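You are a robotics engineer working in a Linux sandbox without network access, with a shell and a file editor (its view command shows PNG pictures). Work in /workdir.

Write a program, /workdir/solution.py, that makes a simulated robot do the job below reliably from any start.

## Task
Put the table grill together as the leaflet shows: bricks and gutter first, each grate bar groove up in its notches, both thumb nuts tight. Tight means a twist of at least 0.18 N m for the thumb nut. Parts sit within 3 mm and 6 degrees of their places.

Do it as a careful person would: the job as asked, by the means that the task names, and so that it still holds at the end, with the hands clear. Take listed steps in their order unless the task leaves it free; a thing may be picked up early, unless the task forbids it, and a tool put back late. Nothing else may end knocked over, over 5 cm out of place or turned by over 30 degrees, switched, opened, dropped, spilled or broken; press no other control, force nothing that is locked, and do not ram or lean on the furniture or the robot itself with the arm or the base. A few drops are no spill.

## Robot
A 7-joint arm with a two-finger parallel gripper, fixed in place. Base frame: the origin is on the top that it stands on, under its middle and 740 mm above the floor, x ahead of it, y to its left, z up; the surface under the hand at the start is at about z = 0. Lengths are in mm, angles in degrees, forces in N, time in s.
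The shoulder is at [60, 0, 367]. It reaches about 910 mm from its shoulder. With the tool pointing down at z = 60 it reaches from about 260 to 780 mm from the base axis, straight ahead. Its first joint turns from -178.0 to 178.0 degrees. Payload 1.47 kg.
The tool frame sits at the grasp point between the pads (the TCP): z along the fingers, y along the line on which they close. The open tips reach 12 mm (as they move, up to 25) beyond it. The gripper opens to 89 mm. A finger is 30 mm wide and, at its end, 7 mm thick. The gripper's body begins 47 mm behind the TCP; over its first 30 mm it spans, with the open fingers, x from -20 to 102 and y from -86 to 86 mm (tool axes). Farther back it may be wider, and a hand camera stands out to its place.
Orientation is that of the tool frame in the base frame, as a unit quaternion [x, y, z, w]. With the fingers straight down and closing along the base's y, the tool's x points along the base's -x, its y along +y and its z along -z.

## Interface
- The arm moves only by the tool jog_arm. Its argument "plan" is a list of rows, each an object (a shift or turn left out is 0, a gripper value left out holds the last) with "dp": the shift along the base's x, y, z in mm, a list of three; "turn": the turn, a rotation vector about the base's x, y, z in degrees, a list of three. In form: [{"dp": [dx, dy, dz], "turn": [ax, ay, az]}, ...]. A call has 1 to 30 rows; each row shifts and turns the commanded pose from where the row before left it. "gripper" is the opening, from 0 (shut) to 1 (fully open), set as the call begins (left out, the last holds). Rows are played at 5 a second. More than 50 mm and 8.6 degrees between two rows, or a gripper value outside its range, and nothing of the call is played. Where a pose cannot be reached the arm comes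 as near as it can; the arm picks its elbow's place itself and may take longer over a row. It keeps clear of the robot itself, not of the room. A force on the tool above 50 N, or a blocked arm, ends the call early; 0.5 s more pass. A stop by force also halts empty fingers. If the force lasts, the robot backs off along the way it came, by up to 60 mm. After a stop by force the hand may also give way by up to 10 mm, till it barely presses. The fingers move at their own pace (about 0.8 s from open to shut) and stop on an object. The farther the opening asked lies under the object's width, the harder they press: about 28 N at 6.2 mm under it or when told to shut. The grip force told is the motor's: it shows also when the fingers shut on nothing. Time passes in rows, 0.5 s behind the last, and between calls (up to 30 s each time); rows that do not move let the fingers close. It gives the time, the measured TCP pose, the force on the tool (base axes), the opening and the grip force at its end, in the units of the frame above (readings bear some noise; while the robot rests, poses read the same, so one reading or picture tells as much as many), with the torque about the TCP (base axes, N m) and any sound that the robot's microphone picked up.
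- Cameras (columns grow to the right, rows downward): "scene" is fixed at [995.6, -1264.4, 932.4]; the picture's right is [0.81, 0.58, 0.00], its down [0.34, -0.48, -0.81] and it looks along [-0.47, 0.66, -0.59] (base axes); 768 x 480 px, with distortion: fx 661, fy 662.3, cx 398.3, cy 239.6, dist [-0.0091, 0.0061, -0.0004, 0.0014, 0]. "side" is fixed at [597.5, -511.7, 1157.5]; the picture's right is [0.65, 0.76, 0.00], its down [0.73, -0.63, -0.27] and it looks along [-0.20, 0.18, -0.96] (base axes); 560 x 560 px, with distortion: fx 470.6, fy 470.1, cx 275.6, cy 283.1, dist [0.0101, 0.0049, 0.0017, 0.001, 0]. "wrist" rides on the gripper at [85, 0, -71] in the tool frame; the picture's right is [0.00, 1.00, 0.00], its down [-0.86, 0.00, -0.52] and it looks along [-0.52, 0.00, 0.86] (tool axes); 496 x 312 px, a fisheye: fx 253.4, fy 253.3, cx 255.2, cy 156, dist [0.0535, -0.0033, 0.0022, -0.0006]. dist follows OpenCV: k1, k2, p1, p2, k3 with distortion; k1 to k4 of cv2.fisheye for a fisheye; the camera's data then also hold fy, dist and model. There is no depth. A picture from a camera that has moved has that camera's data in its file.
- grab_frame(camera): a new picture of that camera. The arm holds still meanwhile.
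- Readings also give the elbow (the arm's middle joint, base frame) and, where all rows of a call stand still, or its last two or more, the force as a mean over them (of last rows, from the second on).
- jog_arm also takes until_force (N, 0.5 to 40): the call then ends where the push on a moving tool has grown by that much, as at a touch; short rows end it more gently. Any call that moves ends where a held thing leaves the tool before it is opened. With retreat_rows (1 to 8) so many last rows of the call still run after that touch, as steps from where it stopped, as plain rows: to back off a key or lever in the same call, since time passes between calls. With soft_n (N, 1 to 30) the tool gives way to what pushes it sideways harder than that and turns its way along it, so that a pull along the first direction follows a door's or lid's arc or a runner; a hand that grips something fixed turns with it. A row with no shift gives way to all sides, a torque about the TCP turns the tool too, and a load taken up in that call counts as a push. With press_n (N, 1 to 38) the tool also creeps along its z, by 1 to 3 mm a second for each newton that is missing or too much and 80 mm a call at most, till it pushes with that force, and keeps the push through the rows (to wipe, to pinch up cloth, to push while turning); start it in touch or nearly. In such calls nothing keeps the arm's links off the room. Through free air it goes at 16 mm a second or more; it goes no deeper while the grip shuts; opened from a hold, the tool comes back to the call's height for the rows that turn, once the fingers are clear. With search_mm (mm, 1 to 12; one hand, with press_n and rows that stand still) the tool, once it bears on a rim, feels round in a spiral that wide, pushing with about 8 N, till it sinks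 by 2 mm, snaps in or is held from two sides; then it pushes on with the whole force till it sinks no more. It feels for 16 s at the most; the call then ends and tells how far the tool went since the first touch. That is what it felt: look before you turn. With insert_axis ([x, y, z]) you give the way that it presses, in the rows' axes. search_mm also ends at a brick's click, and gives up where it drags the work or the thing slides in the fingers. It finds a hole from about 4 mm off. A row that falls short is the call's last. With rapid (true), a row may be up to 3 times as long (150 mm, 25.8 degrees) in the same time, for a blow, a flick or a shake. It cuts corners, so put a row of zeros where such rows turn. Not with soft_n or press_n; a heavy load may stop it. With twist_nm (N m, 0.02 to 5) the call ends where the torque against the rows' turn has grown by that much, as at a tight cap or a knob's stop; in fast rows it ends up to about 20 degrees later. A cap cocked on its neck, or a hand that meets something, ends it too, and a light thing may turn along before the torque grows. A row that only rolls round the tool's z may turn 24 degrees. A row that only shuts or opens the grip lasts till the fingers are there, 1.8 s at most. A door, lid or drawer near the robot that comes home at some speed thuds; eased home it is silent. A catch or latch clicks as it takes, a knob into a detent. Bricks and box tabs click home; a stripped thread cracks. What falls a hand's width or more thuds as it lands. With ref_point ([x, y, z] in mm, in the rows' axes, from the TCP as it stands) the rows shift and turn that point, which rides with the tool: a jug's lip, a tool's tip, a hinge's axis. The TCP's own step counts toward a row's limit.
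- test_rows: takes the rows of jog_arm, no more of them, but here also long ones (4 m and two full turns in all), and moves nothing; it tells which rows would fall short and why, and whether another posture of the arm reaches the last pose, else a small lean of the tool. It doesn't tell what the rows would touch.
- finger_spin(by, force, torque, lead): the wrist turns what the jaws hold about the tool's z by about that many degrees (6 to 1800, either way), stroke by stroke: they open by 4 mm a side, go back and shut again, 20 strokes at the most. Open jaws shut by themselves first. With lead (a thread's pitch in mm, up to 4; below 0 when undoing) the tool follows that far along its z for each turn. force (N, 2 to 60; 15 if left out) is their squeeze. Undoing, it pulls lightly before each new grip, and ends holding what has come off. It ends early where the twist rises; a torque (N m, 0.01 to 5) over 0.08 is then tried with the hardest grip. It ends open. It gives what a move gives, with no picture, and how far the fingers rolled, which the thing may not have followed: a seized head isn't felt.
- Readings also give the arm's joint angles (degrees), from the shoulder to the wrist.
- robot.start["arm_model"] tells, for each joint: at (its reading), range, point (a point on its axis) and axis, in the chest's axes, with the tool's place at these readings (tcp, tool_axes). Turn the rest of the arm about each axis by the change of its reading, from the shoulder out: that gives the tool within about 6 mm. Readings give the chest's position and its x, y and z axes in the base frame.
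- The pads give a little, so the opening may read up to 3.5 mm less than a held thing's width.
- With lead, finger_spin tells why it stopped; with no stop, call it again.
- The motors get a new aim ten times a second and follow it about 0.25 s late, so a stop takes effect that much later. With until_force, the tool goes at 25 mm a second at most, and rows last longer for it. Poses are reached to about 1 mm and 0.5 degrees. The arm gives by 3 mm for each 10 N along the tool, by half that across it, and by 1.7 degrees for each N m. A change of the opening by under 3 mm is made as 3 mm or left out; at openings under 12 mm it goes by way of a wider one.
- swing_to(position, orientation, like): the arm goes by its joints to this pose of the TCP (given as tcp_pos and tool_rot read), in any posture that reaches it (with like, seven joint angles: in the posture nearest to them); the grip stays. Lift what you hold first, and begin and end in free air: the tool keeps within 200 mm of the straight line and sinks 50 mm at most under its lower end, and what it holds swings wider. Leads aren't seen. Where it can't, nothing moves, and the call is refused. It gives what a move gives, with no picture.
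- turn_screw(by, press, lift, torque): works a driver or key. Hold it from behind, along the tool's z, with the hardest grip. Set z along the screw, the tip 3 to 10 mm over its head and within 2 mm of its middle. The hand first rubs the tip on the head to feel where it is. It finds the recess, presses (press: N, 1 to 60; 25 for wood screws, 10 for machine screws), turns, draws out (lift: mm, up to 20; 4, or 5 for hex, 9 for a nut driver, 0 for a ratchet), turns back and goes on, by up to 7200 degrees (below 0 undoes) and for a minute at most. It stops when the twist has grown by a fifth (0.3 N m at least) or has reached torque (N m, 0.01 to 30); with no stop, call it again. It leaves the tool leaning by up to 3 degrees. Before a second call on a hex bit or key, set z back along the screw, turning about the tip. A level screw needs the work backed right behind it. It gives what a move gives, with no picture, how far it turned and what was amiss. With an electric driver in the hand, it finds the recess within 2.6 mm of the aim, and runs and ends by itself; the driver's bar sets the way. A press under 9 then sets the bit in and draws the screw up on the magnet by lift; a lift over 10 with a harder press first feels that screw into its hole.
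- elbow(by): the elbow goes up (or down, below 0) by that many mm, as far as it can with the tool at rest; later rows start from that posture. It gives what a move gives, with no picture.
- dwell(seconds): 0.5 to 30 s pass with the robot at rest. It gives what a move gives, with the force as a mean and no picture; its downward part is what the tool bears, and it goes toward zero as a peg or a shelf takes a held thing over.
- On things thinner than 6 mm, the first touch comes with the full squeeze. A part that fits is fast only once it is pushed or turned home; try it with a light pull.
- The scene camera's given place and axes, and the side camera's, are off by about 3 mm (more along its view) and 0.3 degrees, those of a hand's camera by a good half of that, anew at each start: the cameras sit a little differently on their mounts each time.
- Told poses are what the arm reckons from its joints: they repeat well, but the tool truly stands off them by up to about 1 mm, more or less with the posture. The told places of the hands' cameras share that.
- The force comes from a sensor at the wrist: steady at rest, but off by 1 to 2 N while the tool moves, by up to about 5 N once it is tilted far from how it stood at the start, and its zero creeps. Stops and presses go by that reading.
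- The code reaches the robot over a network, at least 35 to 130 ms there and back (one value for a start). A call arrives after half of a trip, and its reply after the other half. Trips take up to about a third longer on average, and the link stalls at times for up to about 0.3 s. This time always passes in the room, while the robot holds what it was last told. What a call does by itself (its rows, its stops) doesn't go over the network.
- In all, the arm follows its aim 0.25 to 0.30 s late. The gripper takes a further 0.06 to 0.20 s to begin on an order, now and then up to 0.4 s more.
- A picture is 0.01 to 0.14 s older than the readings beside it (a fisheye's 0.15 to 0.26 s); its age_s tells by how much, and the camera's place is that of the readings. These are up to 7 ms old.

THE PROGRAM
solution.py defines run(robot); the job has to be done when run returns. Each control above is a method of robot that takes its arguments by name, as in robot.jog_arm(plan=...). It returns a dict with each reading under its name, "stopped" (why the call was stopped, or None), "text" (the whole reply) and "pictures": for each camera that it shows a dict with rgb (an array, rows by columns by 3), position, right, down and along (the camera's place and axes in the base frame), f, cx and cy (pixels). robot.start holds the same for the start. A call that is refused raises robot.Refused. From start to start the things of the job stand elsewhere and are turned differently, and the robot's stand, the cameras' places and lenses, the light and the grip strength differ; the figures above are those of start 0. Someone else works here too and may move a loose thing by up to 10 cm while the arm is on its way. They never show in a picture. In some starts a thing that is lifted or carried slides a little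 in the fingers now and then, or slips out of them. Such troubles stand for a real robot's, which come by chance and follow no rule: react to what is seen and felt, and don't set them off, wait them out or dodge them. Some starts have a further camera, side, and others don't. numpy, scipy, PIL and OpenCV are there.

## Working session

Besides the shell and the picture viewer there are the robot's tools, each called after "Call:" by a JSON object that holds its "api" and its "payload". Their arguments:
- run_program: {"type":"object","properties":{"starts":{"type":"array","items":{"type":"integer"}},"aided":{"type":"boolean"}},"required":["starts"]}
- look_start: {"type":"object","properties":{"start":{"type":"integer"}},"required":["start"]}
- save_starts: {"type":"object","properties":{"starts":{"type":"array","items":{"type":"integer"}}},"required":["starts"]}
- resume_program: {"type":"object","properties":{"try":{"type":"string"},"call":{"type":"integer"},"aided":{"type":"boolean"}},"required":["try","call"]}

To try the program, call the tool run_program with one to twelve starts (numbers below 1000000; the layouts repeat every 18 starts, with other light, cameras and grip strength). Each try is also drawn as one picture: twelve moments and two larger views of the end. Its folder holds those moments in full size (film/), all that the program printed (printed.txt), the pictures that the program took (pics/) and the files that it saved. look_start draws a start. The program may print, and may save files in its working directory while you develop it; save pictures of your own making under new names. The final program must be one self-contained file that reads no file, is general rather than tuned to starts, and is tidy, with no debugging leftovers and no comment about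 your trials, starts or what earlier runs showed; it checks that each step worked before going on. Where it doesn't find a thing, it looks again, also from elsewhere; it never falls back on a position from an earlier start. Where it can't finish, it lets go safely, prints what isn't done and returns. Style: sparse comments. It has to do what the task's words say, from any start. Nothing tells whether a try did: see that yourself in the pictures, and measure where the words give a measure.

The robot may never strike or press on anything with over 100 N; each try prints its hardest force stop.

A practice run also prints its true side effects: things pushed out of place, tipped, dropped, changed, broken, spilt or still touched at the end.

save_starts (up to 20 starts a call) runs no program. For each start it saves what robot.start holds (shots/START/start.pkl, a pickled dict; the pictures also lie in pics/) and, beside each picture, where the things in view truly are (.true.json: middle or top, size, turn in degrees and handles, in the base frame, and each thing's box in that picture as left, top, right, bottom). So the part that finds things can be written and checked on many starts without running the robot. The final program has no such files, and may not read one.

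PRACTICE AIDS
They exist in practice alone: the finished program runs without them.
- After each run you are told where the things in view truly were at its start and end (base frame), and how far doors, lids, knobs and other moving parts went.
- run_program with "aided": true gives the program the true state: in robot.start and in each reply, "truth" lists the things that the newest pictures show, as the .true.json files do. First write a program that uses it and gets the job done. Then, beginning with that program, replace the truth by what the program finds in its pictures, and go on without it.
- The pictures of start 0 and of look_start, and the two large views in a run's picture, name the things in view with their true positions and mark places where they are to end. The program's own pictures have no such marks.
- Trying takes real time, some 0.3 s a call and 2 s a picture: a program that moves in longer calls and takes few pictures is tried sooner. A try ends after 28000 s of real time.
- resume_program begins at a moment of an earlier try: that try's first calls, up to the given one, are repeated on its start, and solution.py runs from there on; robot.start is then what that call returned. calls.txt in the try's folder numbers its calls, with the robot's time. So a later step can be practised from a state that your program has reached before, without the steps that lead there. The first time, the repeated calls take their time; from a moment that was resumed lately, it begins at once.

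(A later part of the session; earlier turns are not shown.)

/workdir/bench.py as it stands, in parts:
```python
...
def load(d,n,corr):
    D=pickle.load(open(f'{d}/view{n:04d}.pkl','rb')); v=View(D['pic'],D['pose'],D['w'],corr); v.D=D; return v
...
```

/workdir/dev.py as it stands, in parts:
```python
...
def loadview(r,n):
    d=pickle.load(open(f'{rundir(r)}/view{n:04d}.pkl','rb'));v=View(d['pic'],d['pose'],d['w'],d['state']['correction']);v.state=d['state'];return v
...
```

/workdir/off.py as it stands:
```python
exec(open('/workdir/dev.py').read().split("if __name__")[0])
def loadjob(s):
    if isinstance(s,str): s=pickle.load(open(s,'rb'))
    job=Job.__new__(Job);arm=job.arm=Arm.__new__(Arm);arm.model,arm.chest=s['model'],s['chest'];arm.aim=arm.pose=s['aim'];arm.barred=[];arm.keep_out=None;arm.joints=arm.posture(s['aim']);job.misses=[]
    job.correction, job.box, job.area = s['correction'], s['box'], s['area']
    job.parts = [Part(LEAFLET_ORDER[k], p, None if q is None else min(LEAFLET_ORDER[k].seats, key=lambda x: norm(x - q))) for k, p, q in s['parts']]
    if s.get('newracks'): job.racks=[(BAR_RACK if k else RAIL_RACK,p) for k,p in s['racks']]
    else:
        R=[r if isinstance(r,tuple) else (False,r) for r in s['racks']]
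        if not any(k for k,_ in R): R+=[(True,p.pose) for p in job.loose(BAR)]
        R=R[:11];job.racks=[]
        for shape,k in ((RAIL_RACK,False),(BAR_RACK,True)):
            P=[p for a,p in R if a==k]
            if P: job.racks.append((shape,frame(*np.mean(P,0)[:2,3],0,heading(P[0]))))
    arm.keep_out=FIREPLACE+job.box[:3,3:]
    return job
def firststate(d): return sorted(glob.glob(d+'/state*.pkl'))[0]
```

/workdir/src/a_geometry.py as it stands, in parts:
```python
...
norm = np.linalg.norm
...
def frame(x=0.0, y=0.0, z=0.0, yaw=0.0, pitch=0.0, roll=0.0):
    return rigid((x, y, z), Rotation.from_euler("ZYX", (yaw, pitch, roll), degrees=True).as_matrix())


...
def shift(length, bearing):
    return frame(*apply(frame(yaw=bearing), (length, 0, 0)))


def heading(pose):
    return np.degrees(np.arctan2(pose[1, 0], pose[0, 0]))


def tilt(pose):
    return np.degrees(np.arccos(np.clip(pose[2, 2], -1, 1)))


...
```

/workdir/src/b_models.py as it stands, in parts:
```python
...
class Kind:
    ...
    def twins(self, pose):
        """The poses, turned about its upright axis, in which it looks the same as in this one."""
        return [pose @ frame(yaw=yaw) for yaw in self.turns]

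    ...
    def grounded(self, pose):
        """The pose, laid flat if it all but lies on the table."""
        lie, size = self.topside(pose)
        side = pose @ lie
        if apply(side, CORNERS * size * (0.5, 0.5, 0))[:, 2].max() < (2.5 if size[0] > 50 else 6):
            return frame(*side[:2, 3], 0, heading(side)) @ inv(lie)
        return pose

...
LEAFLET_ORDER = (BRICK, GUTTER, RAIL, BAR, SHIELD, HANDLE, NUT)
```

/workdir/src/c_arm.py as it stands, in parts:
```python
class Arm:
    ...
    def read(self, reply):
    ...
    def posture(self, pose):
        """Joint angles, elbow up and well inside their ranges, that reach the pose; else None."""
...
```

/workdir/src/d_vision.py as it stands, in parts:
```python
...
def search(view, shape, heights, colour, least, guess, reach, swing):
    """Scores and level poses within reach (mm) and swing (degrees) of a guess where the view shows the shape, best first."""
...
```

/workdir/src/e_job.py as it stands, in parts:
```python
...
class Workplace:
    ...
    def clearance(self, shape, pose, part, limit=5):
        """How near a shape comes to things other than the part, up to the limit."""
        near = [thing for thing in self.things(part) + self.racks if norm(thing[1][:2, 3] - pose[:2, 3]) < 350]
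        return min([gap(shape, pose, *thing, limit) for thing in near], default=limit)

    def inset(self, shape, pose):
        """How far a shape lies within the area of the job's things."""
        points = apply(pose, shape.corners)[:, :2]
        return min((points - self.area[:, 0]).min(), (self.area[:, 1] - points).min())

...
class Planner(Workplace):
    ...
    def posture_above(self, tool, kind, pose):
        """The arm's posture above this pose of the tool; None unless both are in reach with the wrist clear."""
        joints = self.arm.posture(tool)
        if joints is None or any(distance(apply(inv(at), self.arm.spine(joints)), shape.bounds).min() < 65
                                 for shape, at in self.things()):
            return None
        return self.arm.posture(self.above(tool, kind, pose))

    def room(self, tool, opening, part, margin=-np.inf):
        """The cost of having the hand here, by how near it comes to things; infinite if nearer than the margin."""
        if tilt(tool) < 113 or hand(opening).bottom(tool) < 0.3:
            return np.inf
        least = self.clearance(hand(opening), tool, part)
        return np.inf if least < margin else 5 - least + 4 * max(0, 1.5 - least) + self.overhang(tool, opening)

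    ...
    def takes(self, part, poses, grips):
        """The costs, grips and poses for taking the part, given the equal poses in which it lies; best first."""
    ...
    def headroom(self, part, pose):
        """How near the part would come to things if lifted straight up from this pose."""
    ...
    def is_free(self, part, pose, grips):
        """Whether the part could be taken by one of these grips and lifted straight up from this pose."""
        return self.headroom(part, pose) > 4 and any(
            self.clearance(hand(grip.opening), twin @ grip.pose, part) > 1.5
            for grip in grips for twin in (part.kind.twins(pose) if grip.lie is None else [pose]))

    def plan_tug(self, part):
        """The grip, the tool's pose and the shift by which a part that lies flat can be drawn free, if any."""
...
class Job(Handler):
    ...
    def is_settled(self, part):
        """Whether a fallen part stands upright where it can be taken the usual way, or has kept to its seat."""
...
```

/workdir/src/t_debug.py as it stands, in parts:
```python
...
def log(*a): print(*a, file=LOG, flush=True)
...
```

View /workdir/runs/045_start64/film.png

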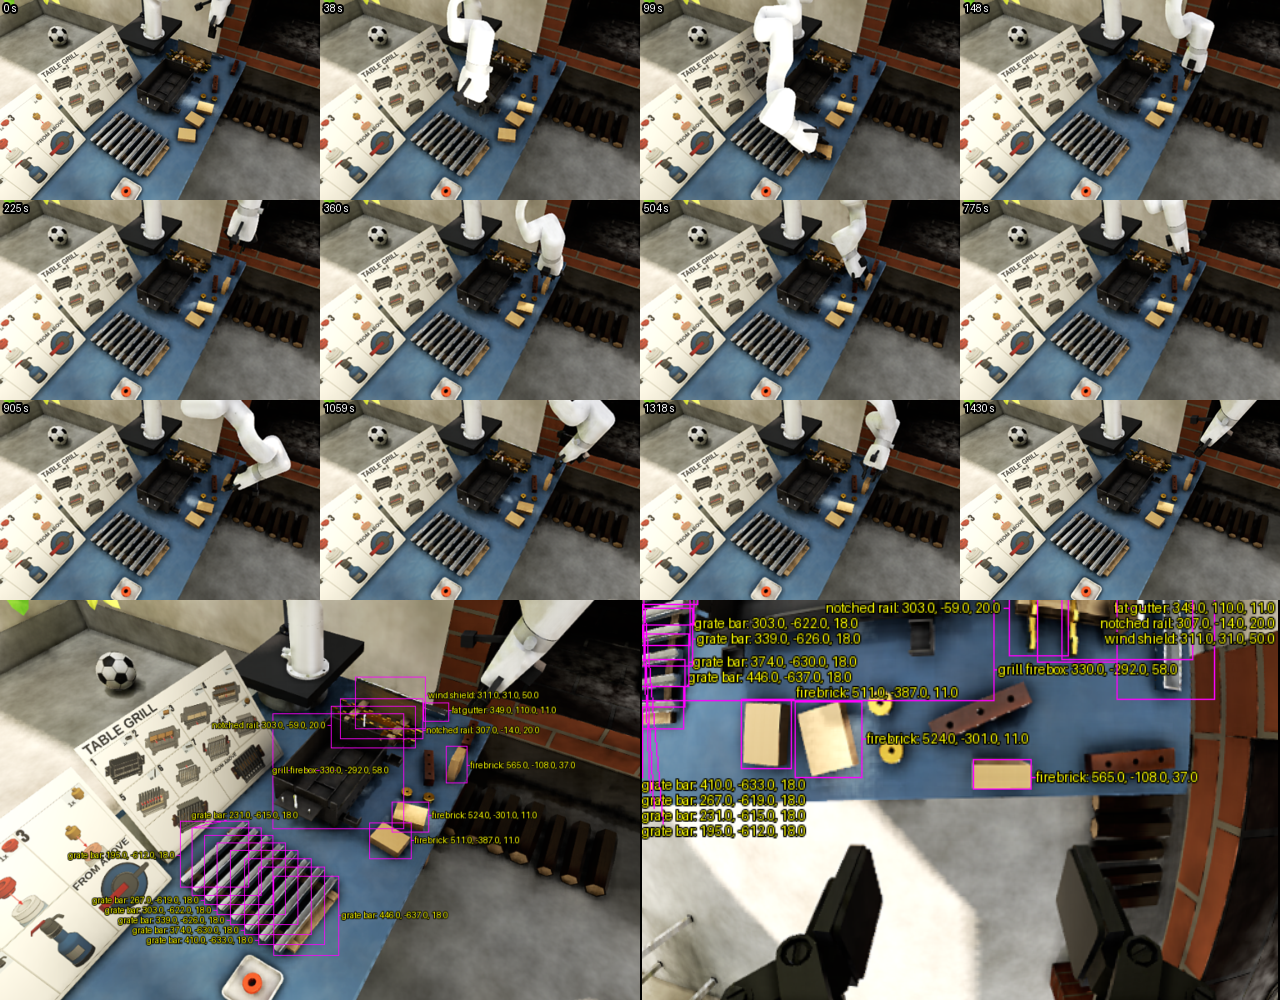

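```bash
cd /workdir && grep -v 'LOOK\|settle\|discover\|  search' runs/045_start61/log.txt | awk '/^TRANSFER/{n++} n>=1' | cut -c1-200 | sed 's/ M=\[[^]]*\]//' | head -62; ls runs/045_start61/ | grep -v view | tr '\n' ' ' | cut -c1-600
```

```text
TRANSFER True [ 472.4 -284.1    7.8] h -119 tilt 180 y_z 0.00
    #824 t=1217.1 jog_arm 3 {'gripper': 0.13513513513513514} p=[472.0, -284.3, 192.7] w=12.5/0.0 F=[0.4, -0.4, 0.6] 
    #825 t=1218.5 swing_to 0 {} p=[398.7, -179.1, 204.4] w=12.5/0.1 F=[0.6, 0.1, 1.0] J=[-21  -2   2 142 -27  47 120] 
    #826 t=1219.5 jog_arm 2 {} p=[399.2, -178.9, 204.4] w=12.5/0.0 F=[0.7, -0.2, 1.1] 
    #828 t=1221.4 swing_to 0 {} p=[599.6, -292.0, 203.7] w=12.5/0.1 F=[0.7, -0.2, 1.2] J=[-22  37   0  86 -23  61 109] 
    #829 t=1222.4 jog_arm 2 {} p=[599.8, -291.9, 204.0] w=12.5/0.0 F=[0.3, -0.1, 1.1] 
    #831 t=1224.0 swing_to 0 {} p=[499.5, -235.3, 204.0] w=12.5/0.0 F=[1.1, -0.1, 0.9] J=[-20  17  -1 118 -26  51 116] 
    #832 t=1225.0 jog_arm 2 {} p=[499.7, -235.5, 203.8] w=12.5/0.0 F=[0.8, -0.3, 0.8] 
SIGHT grate bar True [827, 830, 833] [ 474.4 -285.8    8. ] h -119 tilt 180 y_z 0.00 true None
SETTLED False False
  plan grate bar None
  plan grate bar grip 0 take psi -119 give psi -119
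    #834 t=1236.8 jog_arm 3 {'gripper': np.float64(0.42792792792792794)} p=[499.7, -235.4, 203.8] w=38.4/0.0 F=[0.9, -0.2, 0.9] 
    #835 t=1238.1 swing_to 0 {} p=[478.2, -279.6, 185.8] w=38.4/0.2 F=[0.7, -0.3, 1.2] J=[-14  28  -1 112 -52  68 137] 
    #836 t=1244.3 jog_arm 28 {'until_force': 8} p=[489.2, -259.6, 51.8] w=38.4/0.1 F=[0.9, -0.2, 1.0] 
    #837 t=1245.2 jog_arm 2 {} p=[489.0, -259.6, 51.9] w=38.4/0.1 F=[0.9, -0.3, 1.0] 
  refine grate bar share 0.56 change [-0.   -1.45  0.   -0.   -0.    0.33] at [ 475.68 -286.57   16.  ] -119.61
    #839 t=1246.1 jog_arm 1 {'until_force': 5} p=[489.9, -260.5, 51.8] w=38.4/0.1 F=[1.1, -0.2, 1.2] 
    #840 t=1248.7 jog_arm 10 {'until_force': 5} p=[478.8, -281.2, 33.1] w=38.4/0.1 F=[0.9, -0.5, 1.5] 
    #841 t=1250.3 jog_arm 3 {'gripper': 0.0} p=[479.8, -280.5, 32.9] w=16.1/22.8 F=[1.0, -0.2, 1.5] 
    #842 t=1252.4 jog_arm 8 {'until_force': 9} p=[479.0, -280.2, 72.8] w=16.1/23.2 F=[0.7, -0.5, 0.3] 
    #843 t=1257.8 jog_arm 24 {'until_force': 9} p=[477.3, -280.9, 188.1] w=16.1/22.7 F=[1.2, -0.2, 0.3] 
    #844 t=1258.6 jog_arm 1 {} p=[477.3, -280.9, 187.7] w=16.1/23.4 F=[1.1, -0.2, 0.3] 
  HELD True
    #845 t=1261.4 swing_to 0 {} p=[490.1, -222.7, 265.3] w=16.1/23.0 F=[0.2, -0.4, -0.2] J=[-47  14   3 115  41  68  54] 
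    #846 t=1263.0 jog_arm 5 {} p=[490.2, -222.8, 137.5] w=16.1/23.0 F=[0.4, -0.9, -0.5] 
    #847 t=1264.7 jog_arm 6 {'until_force': 2} p=[490.3, -222.5, 125.1] w=16.1/22.9 F=[0.1, -0.5, -0.2] 
    #848 t=1271.2 jog_arm 30 {'until_force': 1.5} p=[490.6, -222.7, 102.7] w=16.1/22.7 F=[0.2, -0.1, 0.9] stopped in row 30: the force on the tool changed by as much as was ask
  TRY uvz [-0.18 -0.26  0.53] rot [ 0.04 -0.07  0.04] F [-0.1 -0.2  0.9] M [0.08 0.02 0.03]
  LOWER True 1
    #849 t=1272.4 jog_arm 6 {'until_force': 3} p=[490.7, -222.7, 102.7] w=16.1/23.0 F=[0.5, -0.3, 1.0] stopped in row 3: the force on the tool changed by as much as was aske
    #850 t=1274.0 jog_arm 3 {'gripper': np.float64(0.42792792792792794)} p=[490.7, -222.7, 102.7] w=38.4/0.0 F=[0.3, -0.6, 0.7]  heard=thud
    #851 t=1275.2 jog_arm 3 {} p=[490.5, -222.4, 131.3] w=38.4/0.1 F=[0.2, -0.8, 0.5] 
    #852 t=1276.7 jog_arm 5 {} p=[490.2, -222.0, 265.3] w=38.4/0.1 F=[0.4, 0.0, 0.2] 
PUT BACK
TRANSFER True [ 502.5 -200.8   94.9] h 131 tilt 90 y_z 0.00
  plan grate bar grip 2 take psi 61 give psi 91
    #853 t=1278.7 jog_arm 3 {'gripper': np.float64(0.42792792792792794)} p=[490.4, -222.2, 265.0] w=38.4/0.1 F=[0.2, -0.3, 0.4] 
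    #854 t=1281.6 swing_to 0 {} p=[512.2, -185.2, 264.6] w=38.4/0.0 F=[1.1, -0.2, 1.3] J=[ -7  19   0 108 -38  75 -50] 
    #855 t=1288.0 jog_arm 29 {'until_force': 8} p=[520.5, -168.0, 125.5] w=38.4/0.1 F=[1.0, -0.1, 0.9] J=[ -5  34   0 108 -41  63 -39] 
    #856 t=1289.0 jog_arm 2 {} p=[520.4, -167.9, 125.6] w=38.4/0.0 F=[1.1, -0.2, 1.0] J=[ -5  34   0 108 -41  63 -39] 
  refine grate bar share 0.01 change [ 0.    0.75 -0.   -0.   -0.    0.63] at [ 499.12 -208.07   94.87] -25.12
    #858 t=1289.9 jog_arm 1 {'until_force': 5} p=[520.4, -167.9, 125.6] w=38.4/0.0 F=[0.9, -0.5, 1.2] J=[ -5  34  -1 108 -41  63 -38] 
    #859 t=1292.6 jog_arm 11 {'until_force': 5} p=[510.7, -184.5, 102.5] w=38.4/0.1 F=[1.1, -0.1, 0.8] 
    #860 t=1294.2 jog_arm 3 {'gripper': 0.0} p=[510.7, -184.6, 102.4] w=0.0/16.3 F=[1.1, -0.1, 0.8] 
    #861 t=1296.0 jog_arm 3 {'gripper': np.float64(0.42792792792792794)} p=[510.7, -184.6, 102.4] w=37.9/0.1 F=[1.0, 0.0, 0.9] 
    #862 t=1297.9 jog_arm 7 {} p=[519.9, -167.6, 125.8] w=37.9/0.0 F=[0.5, -0.1, 0.9] J=[ -5  34  -1 109 -41  63 -39] 
    #863 t=1299.5 jog_arm 5 {} p=[510.0, -184.8, 266.4] w=37.9/0.1 F=[1.0, -0.6, 1.3] 
  HELD False
TRANSFER False [ 507.4 -283.8   12.8] h 91 tilt 0 y_z 0.00
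    #864 t=1301.1 jog_arm 3 {'gripper': 0.13513513513513514} p=[510.5, -185.1, 265.4] w=12.0/0.0 F=[0.8, -0.4, 1.1] 
    #865 t=1303.6 swing_to 0 {} p=[439.1, -314.2, 230.3] w=12.0/0.1 F=[0.3, -0.6, 0.7] J=[ -54   12   -1  125   55   54 -123] 
    #866 t=1304.6 jog_arm 2 {} p=[439.3, -313.9, 230.5] w=12.0/0.0 F=[0.4, -0.7, 0.7] 
    #868 t=1306.9 swing_to 0 {} p=[477.6, -140.1, 270.7] w=12.0/0.0 F=[0.8, -0.5, 0.7] J=[-29  -1  10 128  -1  54 -48] 
    #869 t=1307.9 jog_arm 2 {} p=[478.0, -141.0, 270.5] w=12.0/0.2 F=[0.7, -0.5, 0.8] J=[-28  -1  10 128  -1  54 -48] 
    #871 t=1309.5 swing_to 0 {} p=[455.1, -230.0, 243.3] w=12.0/0.0 F=[0.3, -0.7, -0.4] J=[-37   0   0 134  29  41 -89] 
    #872 t=1310.4 jog_arm 2 {} p=[455.0, -229.7, 243.7] w=12.0/0.1 F=[0.4, -0.8, 0.6] 
SIGHT grate bar False [867, 870, 873] [ 503.1 -201.1   94.9] h -25 tilt 90 y_z -0.01 true None
    #874 t=1320.0 jog_arm 3 {'gripper': 0.13513513513513514} p=[455.0, -229.7, 243.7] w=12.0/0.0 F=[0.4, -0.9, 0.5] 
    #875 t=1321.5 swing_to 0 {} p=[374.3, -201.2, 230.3] w=12.0/0.1 F=[0.3, -0.5, 0.4] J=[ -49  -10   -2  152   59   50 -126] 
    #876 t=1322.5 jog_arm 2 {} p=[374.3, -201.7, 230.7] w=12.0/0.1 F=[0.7, -0.4, 0.0] 
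    #878 t=1324.8 swing_to 0 {} p=[412.4, -28.4, 271.0] w=12.0/0.0 F=[0.3, -0.5, 0.7] J=[-43 -22  38 144  15  56 -48] 
calls.txt drop0535.pkl drop0794.pkl drop0804.pkl drop0833.pkl drop0873.pkl drop0883.pkl drop0893.pkl drop0903.pkl drop0918.pkl drop0928.pkl drop0938.pkl drop0967.pkl drop0977.pkl drop0984.pkl drop0994.pkl drop1004.pkl drop1014.pkl drop1024.pkl drop1053.pkl drop1063.pkl drop1070.pkl drop1080.pkl drop1090.pkl drop1100.pkl drop1110.pkl drop1139.pkl drop1149.pkl drop1156.pkl drop1166.pkl drop1176.pkl drop1186.pkl drop1196.pkl drop1240.pkl drop1250.pkl drop1260.pkl drop1270.pkl drop1280.pkl drop1290.pkl drop1300.pkl drop1310.pkl drop1320.pkl drop1330.pkl drop1340.pkl drop1375.pkl drop1385.pkl drop1
```

```bash
cd /workdir && cat > st.py <<'E'
import glob,re
ok=bad=0
for f in sorted(glob.glob('runs/0[2-4]*/log.txt')):
    L=open(f).read().split('\n')
    for i,l in enumerate(L):
        m=re.match(r'TRANSFER True \[\s*(\S+)\s+(\S+)\s+(\S+)\s*\] h \S+ tilt 90',l)
        if m and float(m.group(3))>45:
            z=float(m.group(3));nxt=next((x for x in L[i+1:] if x.startswith(('TRANSFER','SIGHT'))),'')
            blk=L[i-8:i];thud=any('thud' in x for x in blk)
            tr=next((x for x in reversed(L[:i]) if 'TRY' in x),'');rel=[x for x in blk if 'gripper' in x]
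            lastjog=[x for x in blk if "'until_force': 3" in x]
            print(f[5:-8],'bar' if z>80 else 'hdl',m.group(1),m.group(2),'ok  ' if nxt.startswith('TRANSFER True') else 'FAIL','thud'*thud,re.sub(r' M .*','',tr)[5:], re.search(r'F=\[.*?\]',lastjog[-1]).group(0) if lastjog else '')
E
python st.py | grep bar | cut -c1-150; python st.py | grep hdl | awk '{print $5}' | sort | uniq -c
```

```text
029_start32 bar 420.7 -397.7 ok     uvz [-0.07 -0.33  2.18] rot [ 0.08  0.08 -0.08] F [ 0.1 -0.2  0.6] F=[0.2, -0.2, 0.8]
029_start32 bar 416.1 -355.6 ok     uvz [ 0.12 -0.76 -1.67] rot [-0.11 -0.15 -0.14] F [-0.1  0.1  0.3] F=[0.0, 0.1, 0.7]
029_start32 bar 417.8 -356.6 ok     uvz [-0.28 -0.68 -2.29] rot [-0.24 -0.22  0.26] F [0.29 0.21 0.6 ] F=[-0.1, 0.4, 0.9]
029_start32 bar 416.1 -355.6 ok     uvz [ 0.22  0.04 -1.88] rot [ 0.16 -0.14  0.08] F [-0.01  0.3  -0.8 ] F=[-0.2, 0.2, 0.6]
029_start32 bar 486.1 -357.5 ok     uvz [-0.34 -0.28 -0.72] rot [-0.12 -0.18  0.1 ] F [-0.31  0.29  0.2 ] F=[-0.1, 0.0, 0.4]
029_start32 bar 461.1 -177.6 ok     uvz [-0.65 -0.44  2.14] rot [-0.12 -0.06  0.  ] F [-0.11  0.5   0.2 ] F=[-0.3, -0.1, 0.2]
029_start32 bar 490.4 -360.2 ok     uvz [-0.63  0.12 -1.04] rot [ 0.04 -0.18  0.23] F [ 0.4   0.11 -0.2 ] F=[-0.4, 0.4, 0.3]
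029_start32 bar 465.5 -175.2 ok     uvz [-0.26 -0.4   1.7 ] rot [ 0.   -0.29 -0.09] F [0.29 0.31 0.  ] F=[-0.1, 0.2, 0.1]
034_start46 bar 473.9 -310.1 ok     uvz [-0.02 -0.45  0.8 ] rot [ 0.16  0.06 -0.1 ] F [-1.71 -1.59  1.3 ] F=[1.6, -1.5, 1.3]
034_start47 bar 370.6 -436.6 ok     uvz [-0.21 -0.16 -0.27] rot [-0.21  0.05  0.02] F [ 0.88 -0.71  0.7 ] F=[0.4, 1.0, 1.3]
038_start52 bar 391.7 -377.1 ok     uvz [-0.52 -0.21 -0.4 ] rot [-0.07 -0.05  0.01] F [ 0.45 -0.57  0.1 ] F=[0.6, 0.5, 0.6]
038_start53 bar 421.9 -270.7 FAIL   uvz [-0.11 -0.09 -0.1 ] rot [0.08 0.07 0.03] F [ 1.67  0.76 -0.9 ] F=[-0.8, 1.6, -1.0]
039_start54 bar 410.6 -370.9 ok     uvz [-0.03 -0.03 -0.26] rot [ 0.14 -0.15 -0.21] F [ 0.82 -0.12  0.5 ] F=[0.0, 0.7, 1.0]
039_start54 bar 422. -334.2 FAIL   uvz [-0.19  0.07  0.04] rot [-0.05  0.01  0.12] F [ 0.95 -0.51  0.1 ] F=[0.4, 0.5, 0.9]
039_start54 bar 480. -420.7 ok     uvz [ 0.23  0.18 -0.86] rot [-0.11  0.07  0.15] F [-0.08 -0.21  0.1 ] F=[0.6, -0.1, 0.5]
039_start54 bar 412.1 -414.4 ok     uvz [-0.35  0.    0.5 ] rot [-0.04 -0.21 -0.06] F [ 0.13  0.72 -0.4 ] F=[-0.3, 0.1, 0.1]
039_start54 bar 475.5 -422.7 ok     uvz [-0.43 -0.78 -0.05] rot [ 0.06 -0.22 -0.12] F [ 0.31 -0.07 -0.3 ] F=[0.5, 0.2, 0.1]
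039_start55 bar 429.8 -340.7 ok     uvz [-0.22 -0.12  0.14] rot [-0.01 -0.1   0.12] F [1.24 1.26 0.1 ] F=[-1.2, 0.8, 0.5]
039_start55 bar 504.3 -420.1 ok     uvz [ 0.11 -0.1  -0.41] rot [-0.    0.02  0.08] F [1.03 0.87 2.2 ] F=[-0.9, 1.0, 2.5]
039_start56 bar 394.8 -344.6 ok     uvz [-0.56  0.35 -0.53] rot [-0.07  0.04 -0.07] F [ 0.36 -0.57 -1.3 ] F=[0.4, 0.4, -0.8]
039_start56 bar 408.5 -298.5 FAIL   uvz [-0.21 -0.19  0.27] rot [-0.13  0.03  0.12] F [-0.03 -0.71 -1.3 ] F=[0.7, 0.0, -1.2]
039_start56 bar 462.8 -433.3 ok     uvz [-0.07 -0.29  1.02] rot [ 0.1   0.14 -0.27] F [-0.24 -0.63 -1.1 ] F=[0.4, -0.3, -0.4]
039_start57 bar 380.2 -430.2 ok     uvz [-0.07 -0.01  0.71] rot [0.05 0.13 0.16] F [ 0.54 -3.27 -0.3 ] F=[3.0, 0.5, 0.0]
039_start58 bar 479.8 -81.8 FAIL   uvz [-0.5  -0.38  0.51] rot [ 0.13  0.1  -0.04] F [-0.92 -0.23  0.7 ] F=[0.3, -0.9, 0.5]
039_start58 bar 479.8 -81.8 ok     uvz [-0.11 -0.46  0.01] rot [ 0.04  0.1  -0.25] F [-1.11 -0.11  0.2 ] F=[0.0, -1.1, 0.6]
039_start59 bar 487.1 -386.5 FAIL   uvz [ 0.1  -0.4   0.43] rot [-0.14  0.16  0.04] F [-0.94  0.41 -0.5 ] F=[-0.3, -0.9, 0.0]
042_start10 bar 278.2 -335.4 FAIL   uvz [-0.22 -0.   -0.06] rot [ 0.18  0.07 -0.07] F [ 0.31 -0.59 -1.9 ] F=[0.4, 0.2, -2.0]
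045_start61 bar 502.5 -200.8 FAIL thud  uvz [-0.18 -0.26  0.53] rot [ 0.04 -0.07  0.04] F [-0.1 -0.2  0.9] F=[0.5, -0.3, 1.0]
      3 ok
```

```bash
cd /workdir && for r in 038_start53:421.9 039_start54:422. 039_start56:408.5 039_start58:479.8 039_start59:487.1; do f=runs/${r%%:*}/log.txt; echo "== $r"; grep -A22 -m1 "^TRANSFER True \[ *${r##*:} " $f | grep -v 'LOOK\|settle\|discover\|swing_to\|jog_arm 2 {}' | sed 's/ M=\[[^]]*\]//; s/ F=\[[^]]*\]//; s/ J=\[[^]]*\]//; s/ t=[0-9.]* jog_arm//; s/hardest.*//' | cut -c1-130 | sed -n '2p;4,11p'; done
```

```text
== 038_start53:421.9
    #159 3 {'gripper': 0.13513513513513514} p=[408.5, -271.4, 409.9] w=12.5/0.1 
SETTLED False False
  plan fat gutter grip 150 take psi 93 give psi -85
    #169 3 {'gripper': np.float64(0.5405405405405406)} p=[366.9, -275.4, 293.7] w=48.4/0.1 
    #171 30 {'until_force': 8} p=[422.6, -231.7, 167.9] w=48.4/0.0 
    #172 4 {'until_force': 8} p=[422.4, -228.4, 148.5] w=48.4/0.1 
  refine fat gutter share 0.88 change [-0.   -0.55  0.    0.    0.   -0.43] at [ 423.89 -281.44  120.07] 125.27
== 039_start54:422.
    #537 3 {'gripper': 0.13513513513513514} p=[406.8, -323.8, 359.8] w=12.5/0.0 
    #547 3 {'gripper': 0.13513513513513514} p=[376.6, -302.1, 244.4] w=12.5/0.1 
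== 039_start56:408.5
    #761 3 {'gripper': 0.13513513513513514} p=[394.1, -291.7, 360.3] w=12.5/0.0 
    #771 3 {'gripper': 0.13513513513513514} p=[385.3, -248.1, 244.1] w=12.5/0.2 
== 039_start58:479.8
  plan grate bar grip 0 take psi -175 give psi -115
    #696 29 {'until_force': 8} p=[441.7, -85.8, 125.7] w=38.5/0.1 
  refine grate bar share 0.07 change [-0.   -0.36  0.   -0.    0.    1.21] at [487.87 -81.84  95.13] -84.07
    #699 1 {'until_force': 5} p=[441.8, -86.3, 125.8] w=38.5/0.1 
    #700 10 {'until_force': 5} p=[460.7, -84.5, 102.8] w=38.5/0.0 
    #701 3 {'gripper': 0.0} p=[460.7, -84.6, 102.7] w=0.0/20.4 
    #702 3 {'gripper': np.float64(0.42792792792792794)} p=[460.6, -84.6, 102.7] w=38.1/0.1 
    #703 7 {} p=[441.9, -85.9, 126.2] w=38.1/0.1 
    #704 5 {} p=[459.8, -84.5, 265.7] w=38.1/0.1 
== 039_start59:487.1
  plan grate bar grip 0 take psi 25 give psi 85
    #1129 29 {'until_force': 8} p=[521.4, -370.4, 126.0] w=38.4/0.0 
  refine grate bar share 0.53 change [-0.   -0.65  0.    0.   -0.   -0.29] at [ 479.59 -389.28   95.09] -75.43
    #1132 1 {'until_force': 5} p=[520.3, -369.7, 125.6] w=38.4/0.1 
    #1133 10 {'until_force': 5} p=[502.6, -377.9, 103.3] w=38.4/0.0 
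    #1134 3 {'gripper': 0.0} p=[502.7, -377.9, 103.4] w=16.0/27.4 
    #1135 8 {'until_force': 9} p=[502.7, -378.1, 143.2] w=16.0/28.0 
    #1136 25 {'until_force': 9} p=[502.8, -377.3, 265.6] w=16.0/28.0 
    #1137 1 {} p=[502.8, -377.3, 265.3] w=16.0/28.0 
```

```bash
cd /workdir && awk '/^DONE firebrick/{n++} n>=3' runs/045_start68/log.txt | awk '/^DONE fat/{exit} {print}' > /tmp/g.txt; wc -l /tmp/g.txt; grep -v 'LOOK\|settle\|discover\|  search\|jog_arm 2 {}' /tmp/g.txt | sed 's/ M=\[[^]]*\]//; s/ J=\[[^]]*\]//; s/ t=[0-9.]* jog_arm//; s/hardest.*//' | cut -c1-130 | head -64; grep -n 'LOWER\|HELD\|PUT BACK\|SEATED\|INHAND' /tmp/g.txt | tr '\n' ';'
```

```text
837 /tmp/g.txt
DONE firebrick call 134 real 308
  plan fat gutter grip 3 take psi 1 give psi -92
    #135 3 {'gripper': 0.14076576576576577} p=[259.3, -211.3, 195.0] w=12.0/0.0 F=[-0.4, -0.4, 0.2] 
    #136 t=219.9 swing_to 0 {} p=[320.9, 101.7, 188.4] w=12.0/0.1 F=[0.0, -0.1, 0.5] 
  refine box share 0.92 change [-0.17 -0.13  0.    0.   -0.   -0.01] at [281.14  87.82   0.  ] 0.62
  slide 3.00
  refine box share 0.92 change [-2.87 -0.    0.    0.   -0.    0.  ] at [281.26  87.82   0.  ] 0.63
    #139 27 {'until_force': 8} p=[280.3, 101.1, 64.7] w=12.0/0.1 F=[0.0, -0.4, 0.3] 
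  refine fat gutter share 0.05 change [ 0.   -0.01  0.    0.   -0.   -0.  ] at [281.26  87.81   0.  ] 0.62
  THERE fat gutter False
    #142 3 {'gripper': 0.14076576576576577} p=[280.2, 101.1, 64.6] w=12.0/0.0 F=[-0.1, -0.5, 0.1] 
    #143 5 {} p=[303.8, 101.2, 189.4] w=12.0/0.0 F=[0.0, -0.5, 0.4] 
  HELD False
  plan fat gutter grip 3 take psi 1 give psi -92
    #144 3 {'gripper': 0.14076576576576577} p=[303.9, 101.2, 189.2] w=12.0/0.0 F=[-0.2, -0.3, 0.3] 
    #145 t=233.1 swing_to 0 {} p=[320.9, 101.2, 188.7] w=12.0/0.1 F=[0.0, -0.3, 0.6] 
  refine box share 0.91 change [-1.16  0.75  0.    0.   -0.   -0.54] at [230.1  120.55   0.  ] 0.09
  slide 2.00
  refine box share 0.91 change [-1.84  0.    0.    0.   -0.   -0.  ] at [230.25 120.56   0.  ] 0.09
FELL 147 fat gutter from [281.  88.   0.]
    #148 3 {'gripper': 0.13513513513513514} p=[320.6, 101.4, 188.4] w=12.0/0.0 F=[-0.2, -0.3, 0.3] 
    #149 t=240.0 swing_to 0 {} p=[314.3, -45.2, 195.4] w=12.0/0.0 F=[-0.8, -0.1, 0.0] 
    #152 t=242.4 swing_to 0 {} p=[309.5, 39.8, 204.5] w=12.0/0.1 F=[-0.2, -0.3, 0.3] 
    #155 t=250.2 swing_to 0 {} p=[339.1, -101.8, 204.3] w=12.0/0.0 F=[-0.7, -0.3, 0.2] 
SIGHT fat gutter True [151, 154, 157] [229.2 121.   11. ] h 180 tilt 0 y_z 0.00 true None
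    #158 3 {'gripper': 0.13513513513513514} p=[338.9, -101.7, 204.2] w=12.0/0.0 F=[-0.7, -0.1, 0.2] 
    #159 t=269.2 swing_to 0 {} p=[318.9, -10.1, 190.3] w=12.0/0.2 F=[-0.1, 0.0, 0.5] 
    #162 t=271.8 swing_to 0 {} p=[319.4, 66.4, 204.1] w=12.0/0.0 F=[-0.1, -0.2, 0.2] 
    #165 t=274.6 swing_to 0 {} p=[312.4, -82.2, 190.2] w=12.0/0.1 F=[0.4, -0.4, 0.3] 
SIGHT fat gutter True [161, 164, 167] [229.4 121.2  11. ] h 180 tilt 0 y_z 0.00 true None
SETTLED True False
  plan fat gutter grip 0 take psi -0 give psi 88
    #168 3 {'gripper': 0.14076576576576577} p=[312.4, -81.7, 190.3] w=12.0/0.1 F=[0.4, -0.2, 0.2] 
    #169 t=290.4 swing_to 0 {} p=[304.5, 107.9, 188.5] w=12.0/0.1 F=[0.0, -0.1, 0.4] 
  refine box share 0.91 change [-1.59  1.26  0.    0.   -0.   -1.01] at [229.83 120.44   0.  ] 0.10
  slide 2.00
  refine box share 0.91 change [-1.91  0.01  0.    0.   -0.   -0.01] at [229.92 120.45   0.  ] 0.09
    #172 30 {'until_force': 8} p=[230.3, 107.8, 62.4] w=12.0/0.1 F=[0.0, 0.0, 0.3] 
  refine fat gutter share 0.95 change [ 0.    0.77  0.   -0.   -0.   -0.16] at [229.92 121.22   0.  ] -0.07
  THERE fat gutter True
    #175 10 {'until_force': 5} p=[229.7, 108.1, 32.8] w=12.0/0.3 F=[0.0, -0.2, 0.3] 
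    #176 3 {'gripper': 0.0} p=[229.6, 108.0, 32.4] w=2.7/24.8 F=[0.1, -0.1, 0.2] 
    #177 3 {} p=[229.9, 108.0, 56.6] w=2.7/25.0 F=[0.2, 0.0, -0.7] 
    #178 6 {} p=[304.9, 107.6, 188.3] w=2.7/25.6 F=[0.1, -0.1, -0.7] 
  HELD True
    #179 t=311.9 swing_to 0 {} p=[384.5, -294.9, 187.7] w=2.7/24.9 F=[0.0, -0.1, -0.7] 
  INHAND fat gutter 0 lifted
  refine box share 0.74 change [-0.37  0.15  0.    0.    0.   -0.08] at [ 257.12 -291.49   -0.04] 88.38
    #182 3 {} p=[384.7, -295.2, 109.9] w=2.7/25.0 F=[0.0, 0.0, -0.7] 
    #183 5 {'until_force': 2} p=[385.1, -295.1, 101.0] w=2.7/25.9 F=[0.0, -0.2, -0.7] stopped in row 5: the force on the tool chan
    #184 30 {'until_force': 1.5} p=[385.3, -295.4, 100.8] w=2.7/25.6 F=[-0.1, -0.1, -0.7] stopped in row 3: the force on the tool 
  TRY uvz [-0.1  -0.46 22.48] rot [ 0.14 -0.08  0.16] F [-0.1  0.1 -0.7] M [-0.03 -0.02  0.01]
    #185 1 {} p=[384.8, -295.3, 103.4] w=2.7/25.3 F=[0.0, -0.1, -0.7] 
    #186 30 {'until_force': 1.5} p=[384.8, -295.5, 100.5] w=2.7/25.0 F=[-0.1, -0.2, -0.5] stopped in row 7: the force on the tool 
  TRY uvz [-0.22  0.04 22.18] rot [ 0.06 -0.    0.16] F [-0.2   0.09 -0.5 ] M [-0.03  0.05  0.02]
    #187 1 {} p=[384.3, -295.1, 103.5] w=2.7/24.9 F=[0.0, -0.2, -0.8] 
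    #188 1 {'until_force': 3} p=[384.3, -295.2, 103.3] w=2.7/25.1 F=[-0.2, -0.1, -0.7] 
    #189 30 {'until_force': 1.5} p=[385.2, -295.7, 99.8] w=2.7/25.2 F=[-0.3, 0.0, 0.5] stopped in row 7: the force on the tool cha
  TRY uvz [-0.4  -0.37 21.48] rot [0.14 0.24 0.16] F [-0.01  0.3   0.5 ] M [-0.04  0.12  0.01]
    #190 1 {} p=[384.7, -295.6, 102.7] w=2.7/26.1 F=[0.0, -0.2, -0.7] 
    #191 1 {'until_force': 3} p=[384.5, -294.9, 102.8] w=3.3/25.4 F=[0.8, -0.5, -0.7] 
    #192 30 {'until_force': 1.5} p=[384.6, -294.8, 101.8] w=3.3/25.3 F=[1.0, -0.1, -1.1] stopped in row 4: the force on the tool c
  TRY uvz [ 0.48  0.26 23.48] rot [-0.02 -0.09 -0.17] F [-0.07 -1.   -1.1 ] M [-0.06 -0.03  0.12]
    #193 1 {} p=[384.8, -295.1, 104.6] w=3.3/25.0 F=[0.4, -0.1, -0.6] 
18:  HELD False;79:  HELD True;83:  INHAND fat gutter 0 lifted;391:  LOWER False 77;755:  LOWER True 91;760:PUT BACK;788:  HELD True;792:  INHAND fat gutter 0 lifted;829:  LOWER True 9;837:  SEATED True;
```

```bash
cd /workdir && cat > tg2.py <<'E'
exec(open('/workdir/off.py').read())
r='045_start68';d=pickle.load(open(f'runs/{r}/drop0167.pkl','rb'));kind=LEAFLET_ORDER[d['kind']]
job=loadjob(loadview(r,d['views'][0]).state);part=job.parts[d['part']];part.pose=kind.grounded(d['found']);print(job.is_settled(part),job.area,job.box[:2,3]);pose=part.pose
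print(job.is_free(part,pose,kind.grips),job.headroom(part,pose),job.plan_tug(part))
for cost,grip,take in job.takes(part,kind.twins(pose),kind.tugs)[:14]:
    before = take @ grip.pose @ frame(z=-35);tool=take@grip.pose
    print('%.1f'%cost,tool[:3,3].round(),round(heading(tool)),round(180-tilt(tool)),job.arm.posture(before) is not None,job.posture_above(before,kind,take) is not None,'%.1f'%job.room(before,grip.opening,part))
for bearing in range(0,360,30):
    s=''
    for L in range(10,161,10):
        p=shift(L,bearing)@pose
        c=job.clearance(kind.shape,p,part)
        s+='x' if c<=2 else 'o' if job.inset(kind.shape,p)<-15 else 'F' if job.is_free(part,p,kind.grips) else 'h' if job.headroom(part,p)>4 else '.'
    print('  ',bearing,s)
print([(p.kind.name,p.pose[:2,3].round()) for p in job.parts if p.pose[1,3]>-100])
E
python tg2.py
```

```text
True [[ 130.32  530.84]
 [-700.2   102.26]] [ 257.27 -291.12]
False -15.0 None
6.1 [274. 108.  29.] 180 0 True False 5.0
6.1 [274. 108.  29.] 0 0 True True 5.0
6.2 [184. 108.  29.] 0 0 False False 5.0
7.2 [319. 108.  29.] 180 0 True False 4.9
7.2 [319. 108.  29.] 0 0 True True 4.9
9.1 [287. 108.  33.] 180 30 True False 4.9
9.1 [262. 108.  33.] 0 30 False False 5.0
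9.1 [197. 108.  33.] 180 30 False False 5.0
10.1 [332. 108.  33.] 180 30 False False 4.9
10.2 [307. 108.  33.] 0 30 False False 5.0
10.3 [152. 108.  33.] 180 30 False False 5.0
11.4 [274. 134.  29.] 180 0 True False 10.3
11.4 [274. 134.  29.] 0 0 True True 10.3
11.5 [184. 135.  29.] 0 0 False False 10.3
   0 oooooooooooooooo
   30 oooooooooooooooo
   60 oooooooooooooooo
   90 oooooooooooooooo
   120 oooooooooooooooo
   150 oooooooooooooooo
   180 oooooooooooooooo
   210 oooooooooooxxxxx
   240 ooooooxxxxxxxxxx
   270 oooooxxxxxxxxxxx
   300 oo....xxxxxxxxxx
   330 oooFFFFFFh.xxxxx
[('handle', array([495.,   7.])), ('notched rail', array([269., -15.])), ('notched rail', array([267., -60.])), ('fat gutter', array([229., 121.])), ('wind shield', array([271.,  31.]))]
```

```bash
cd /workdir && cat > mv.py <<'E'
import glob,re,numpy as np
seen=set()
for f in sorted(glob.glob('runs/0[1-4]*/log.txt')):
    L=open(f).read().split('\n')
    for i,l in enumerate(L):
        if 'THERE' in l and 'False' in l:
            a=next((x for x in reversed(L[:i]) if 'refine' in x),'');m=re.search(r'share (\S+) .* at \[(.*?)\] (\S+)',a)
            b=next((x for x in L[i+1:i+25] if ('refine' in x and float(x.split('share ')[1][:4])>0.6) or x.startswith('SIGHT')),'');n=re.search(r' at \[(.*?)\] (\S+)',b)
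            if not m or not n or float(m.group(1))>0.45: continue
            p,q=(np.array(x.split(),float) for x in (m.group(2),n.group(1)));d=np.linalg.norm(p-q)
            k=(f.split('start')[1],l)
            if d>15 and k not in seen: seen.add(k);print(f[5:-8],l.split()[1:-1],p[:2].round(),q[:2].round(),round(d),m.group(3),n.group(2))
E
python mv.py; grep -l REFIND runs/0[34]*/log.txt | wc -l
```

```text
025_start31 ['firebrick'] [ 470. -289.] [ 410. -262.] 66 -169.15 -168.28
025_start32 ['firebrick'] [ 463. -291.] [ 504. -359.] 80 5.03 -177.33
025_start34 ['firebrick'] [ 487. -289.] [ 400. -283.] 87 179.41 176.22
025_start40 ['grate', 'bar'] [ 375. -632.] [ 379. -613.] 20 -100.65 -100.73
026_start22 ['firebrick'] [ 497. -282.] [338.  98.] 412 174.70 0.62
026_start23 ['notched', 'rail'] [306. -17.] [ 472. -645.] 649 5.74 -93.81
030_start23 ['thumb', 'nut'] [ 475. -135.] [451. -57.] 82 -60.00 -60.00
030_start33 ['firebrick'] [ 493. -425.] [ 427. -466.] 78 -171.63 -171.78
034_start44 ['grate', 'bar'] [ 444. -301.] [ 491. -263.] 61 57.76 57.90
039_start54 ['firebrick'] [ 482. -288.] [ 397. -239.] 98 0.66 2.93
039_start57 ['firebrick'] [ 435. -347.] [ 358. -361.] 78 -0.40 1.03
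039_start58 ['handle'] [539.  41.] [523.  -8.] 51 -76.74 -77.16
041_start0 ['handle'] [482.  58.] [502.  -4.] 64 92.27 93.13
041_start4 ['handle'] [ 548. -135.] [ 542. -187.] 52 -84.14 -83.45
041_start5 ['thumb', 'nut'] [ 471. -212.] [ 445. -307.] 98 34.67 34.67
042_start12 ['firebrick'] [ 468. -335.] [ 431. -428.] 99 7.48 5.02
042_start9 ['firebrick'] [ 440. -389.] [ 383. -386.] 57 -2.47 -1.93
045_start61 ['firebrick'] [ 471. -452.] [ 398. -493.] 83 1.50 1.95
045_start64 ['firebrick'] [ 515. -478.] [ 534. -558.] 82 -158.40 -163.20
045_start65 ['firebrick'] [ 470. -341.] [ 499. -292.] 58 -4.65 -3.03
045_start67 ['firebrick'] [ 461. -478.] [ 397. -472.] 65 -172.40 -172.31
045_start68 ['fat', 'gutter'] [281.  88.] [230. 121.] 61 0.62 0.09
045_start69 ['thumb', 'nut'] [ 422. -218.] [ 375. -268.] 68 0.00 30.00
8
```

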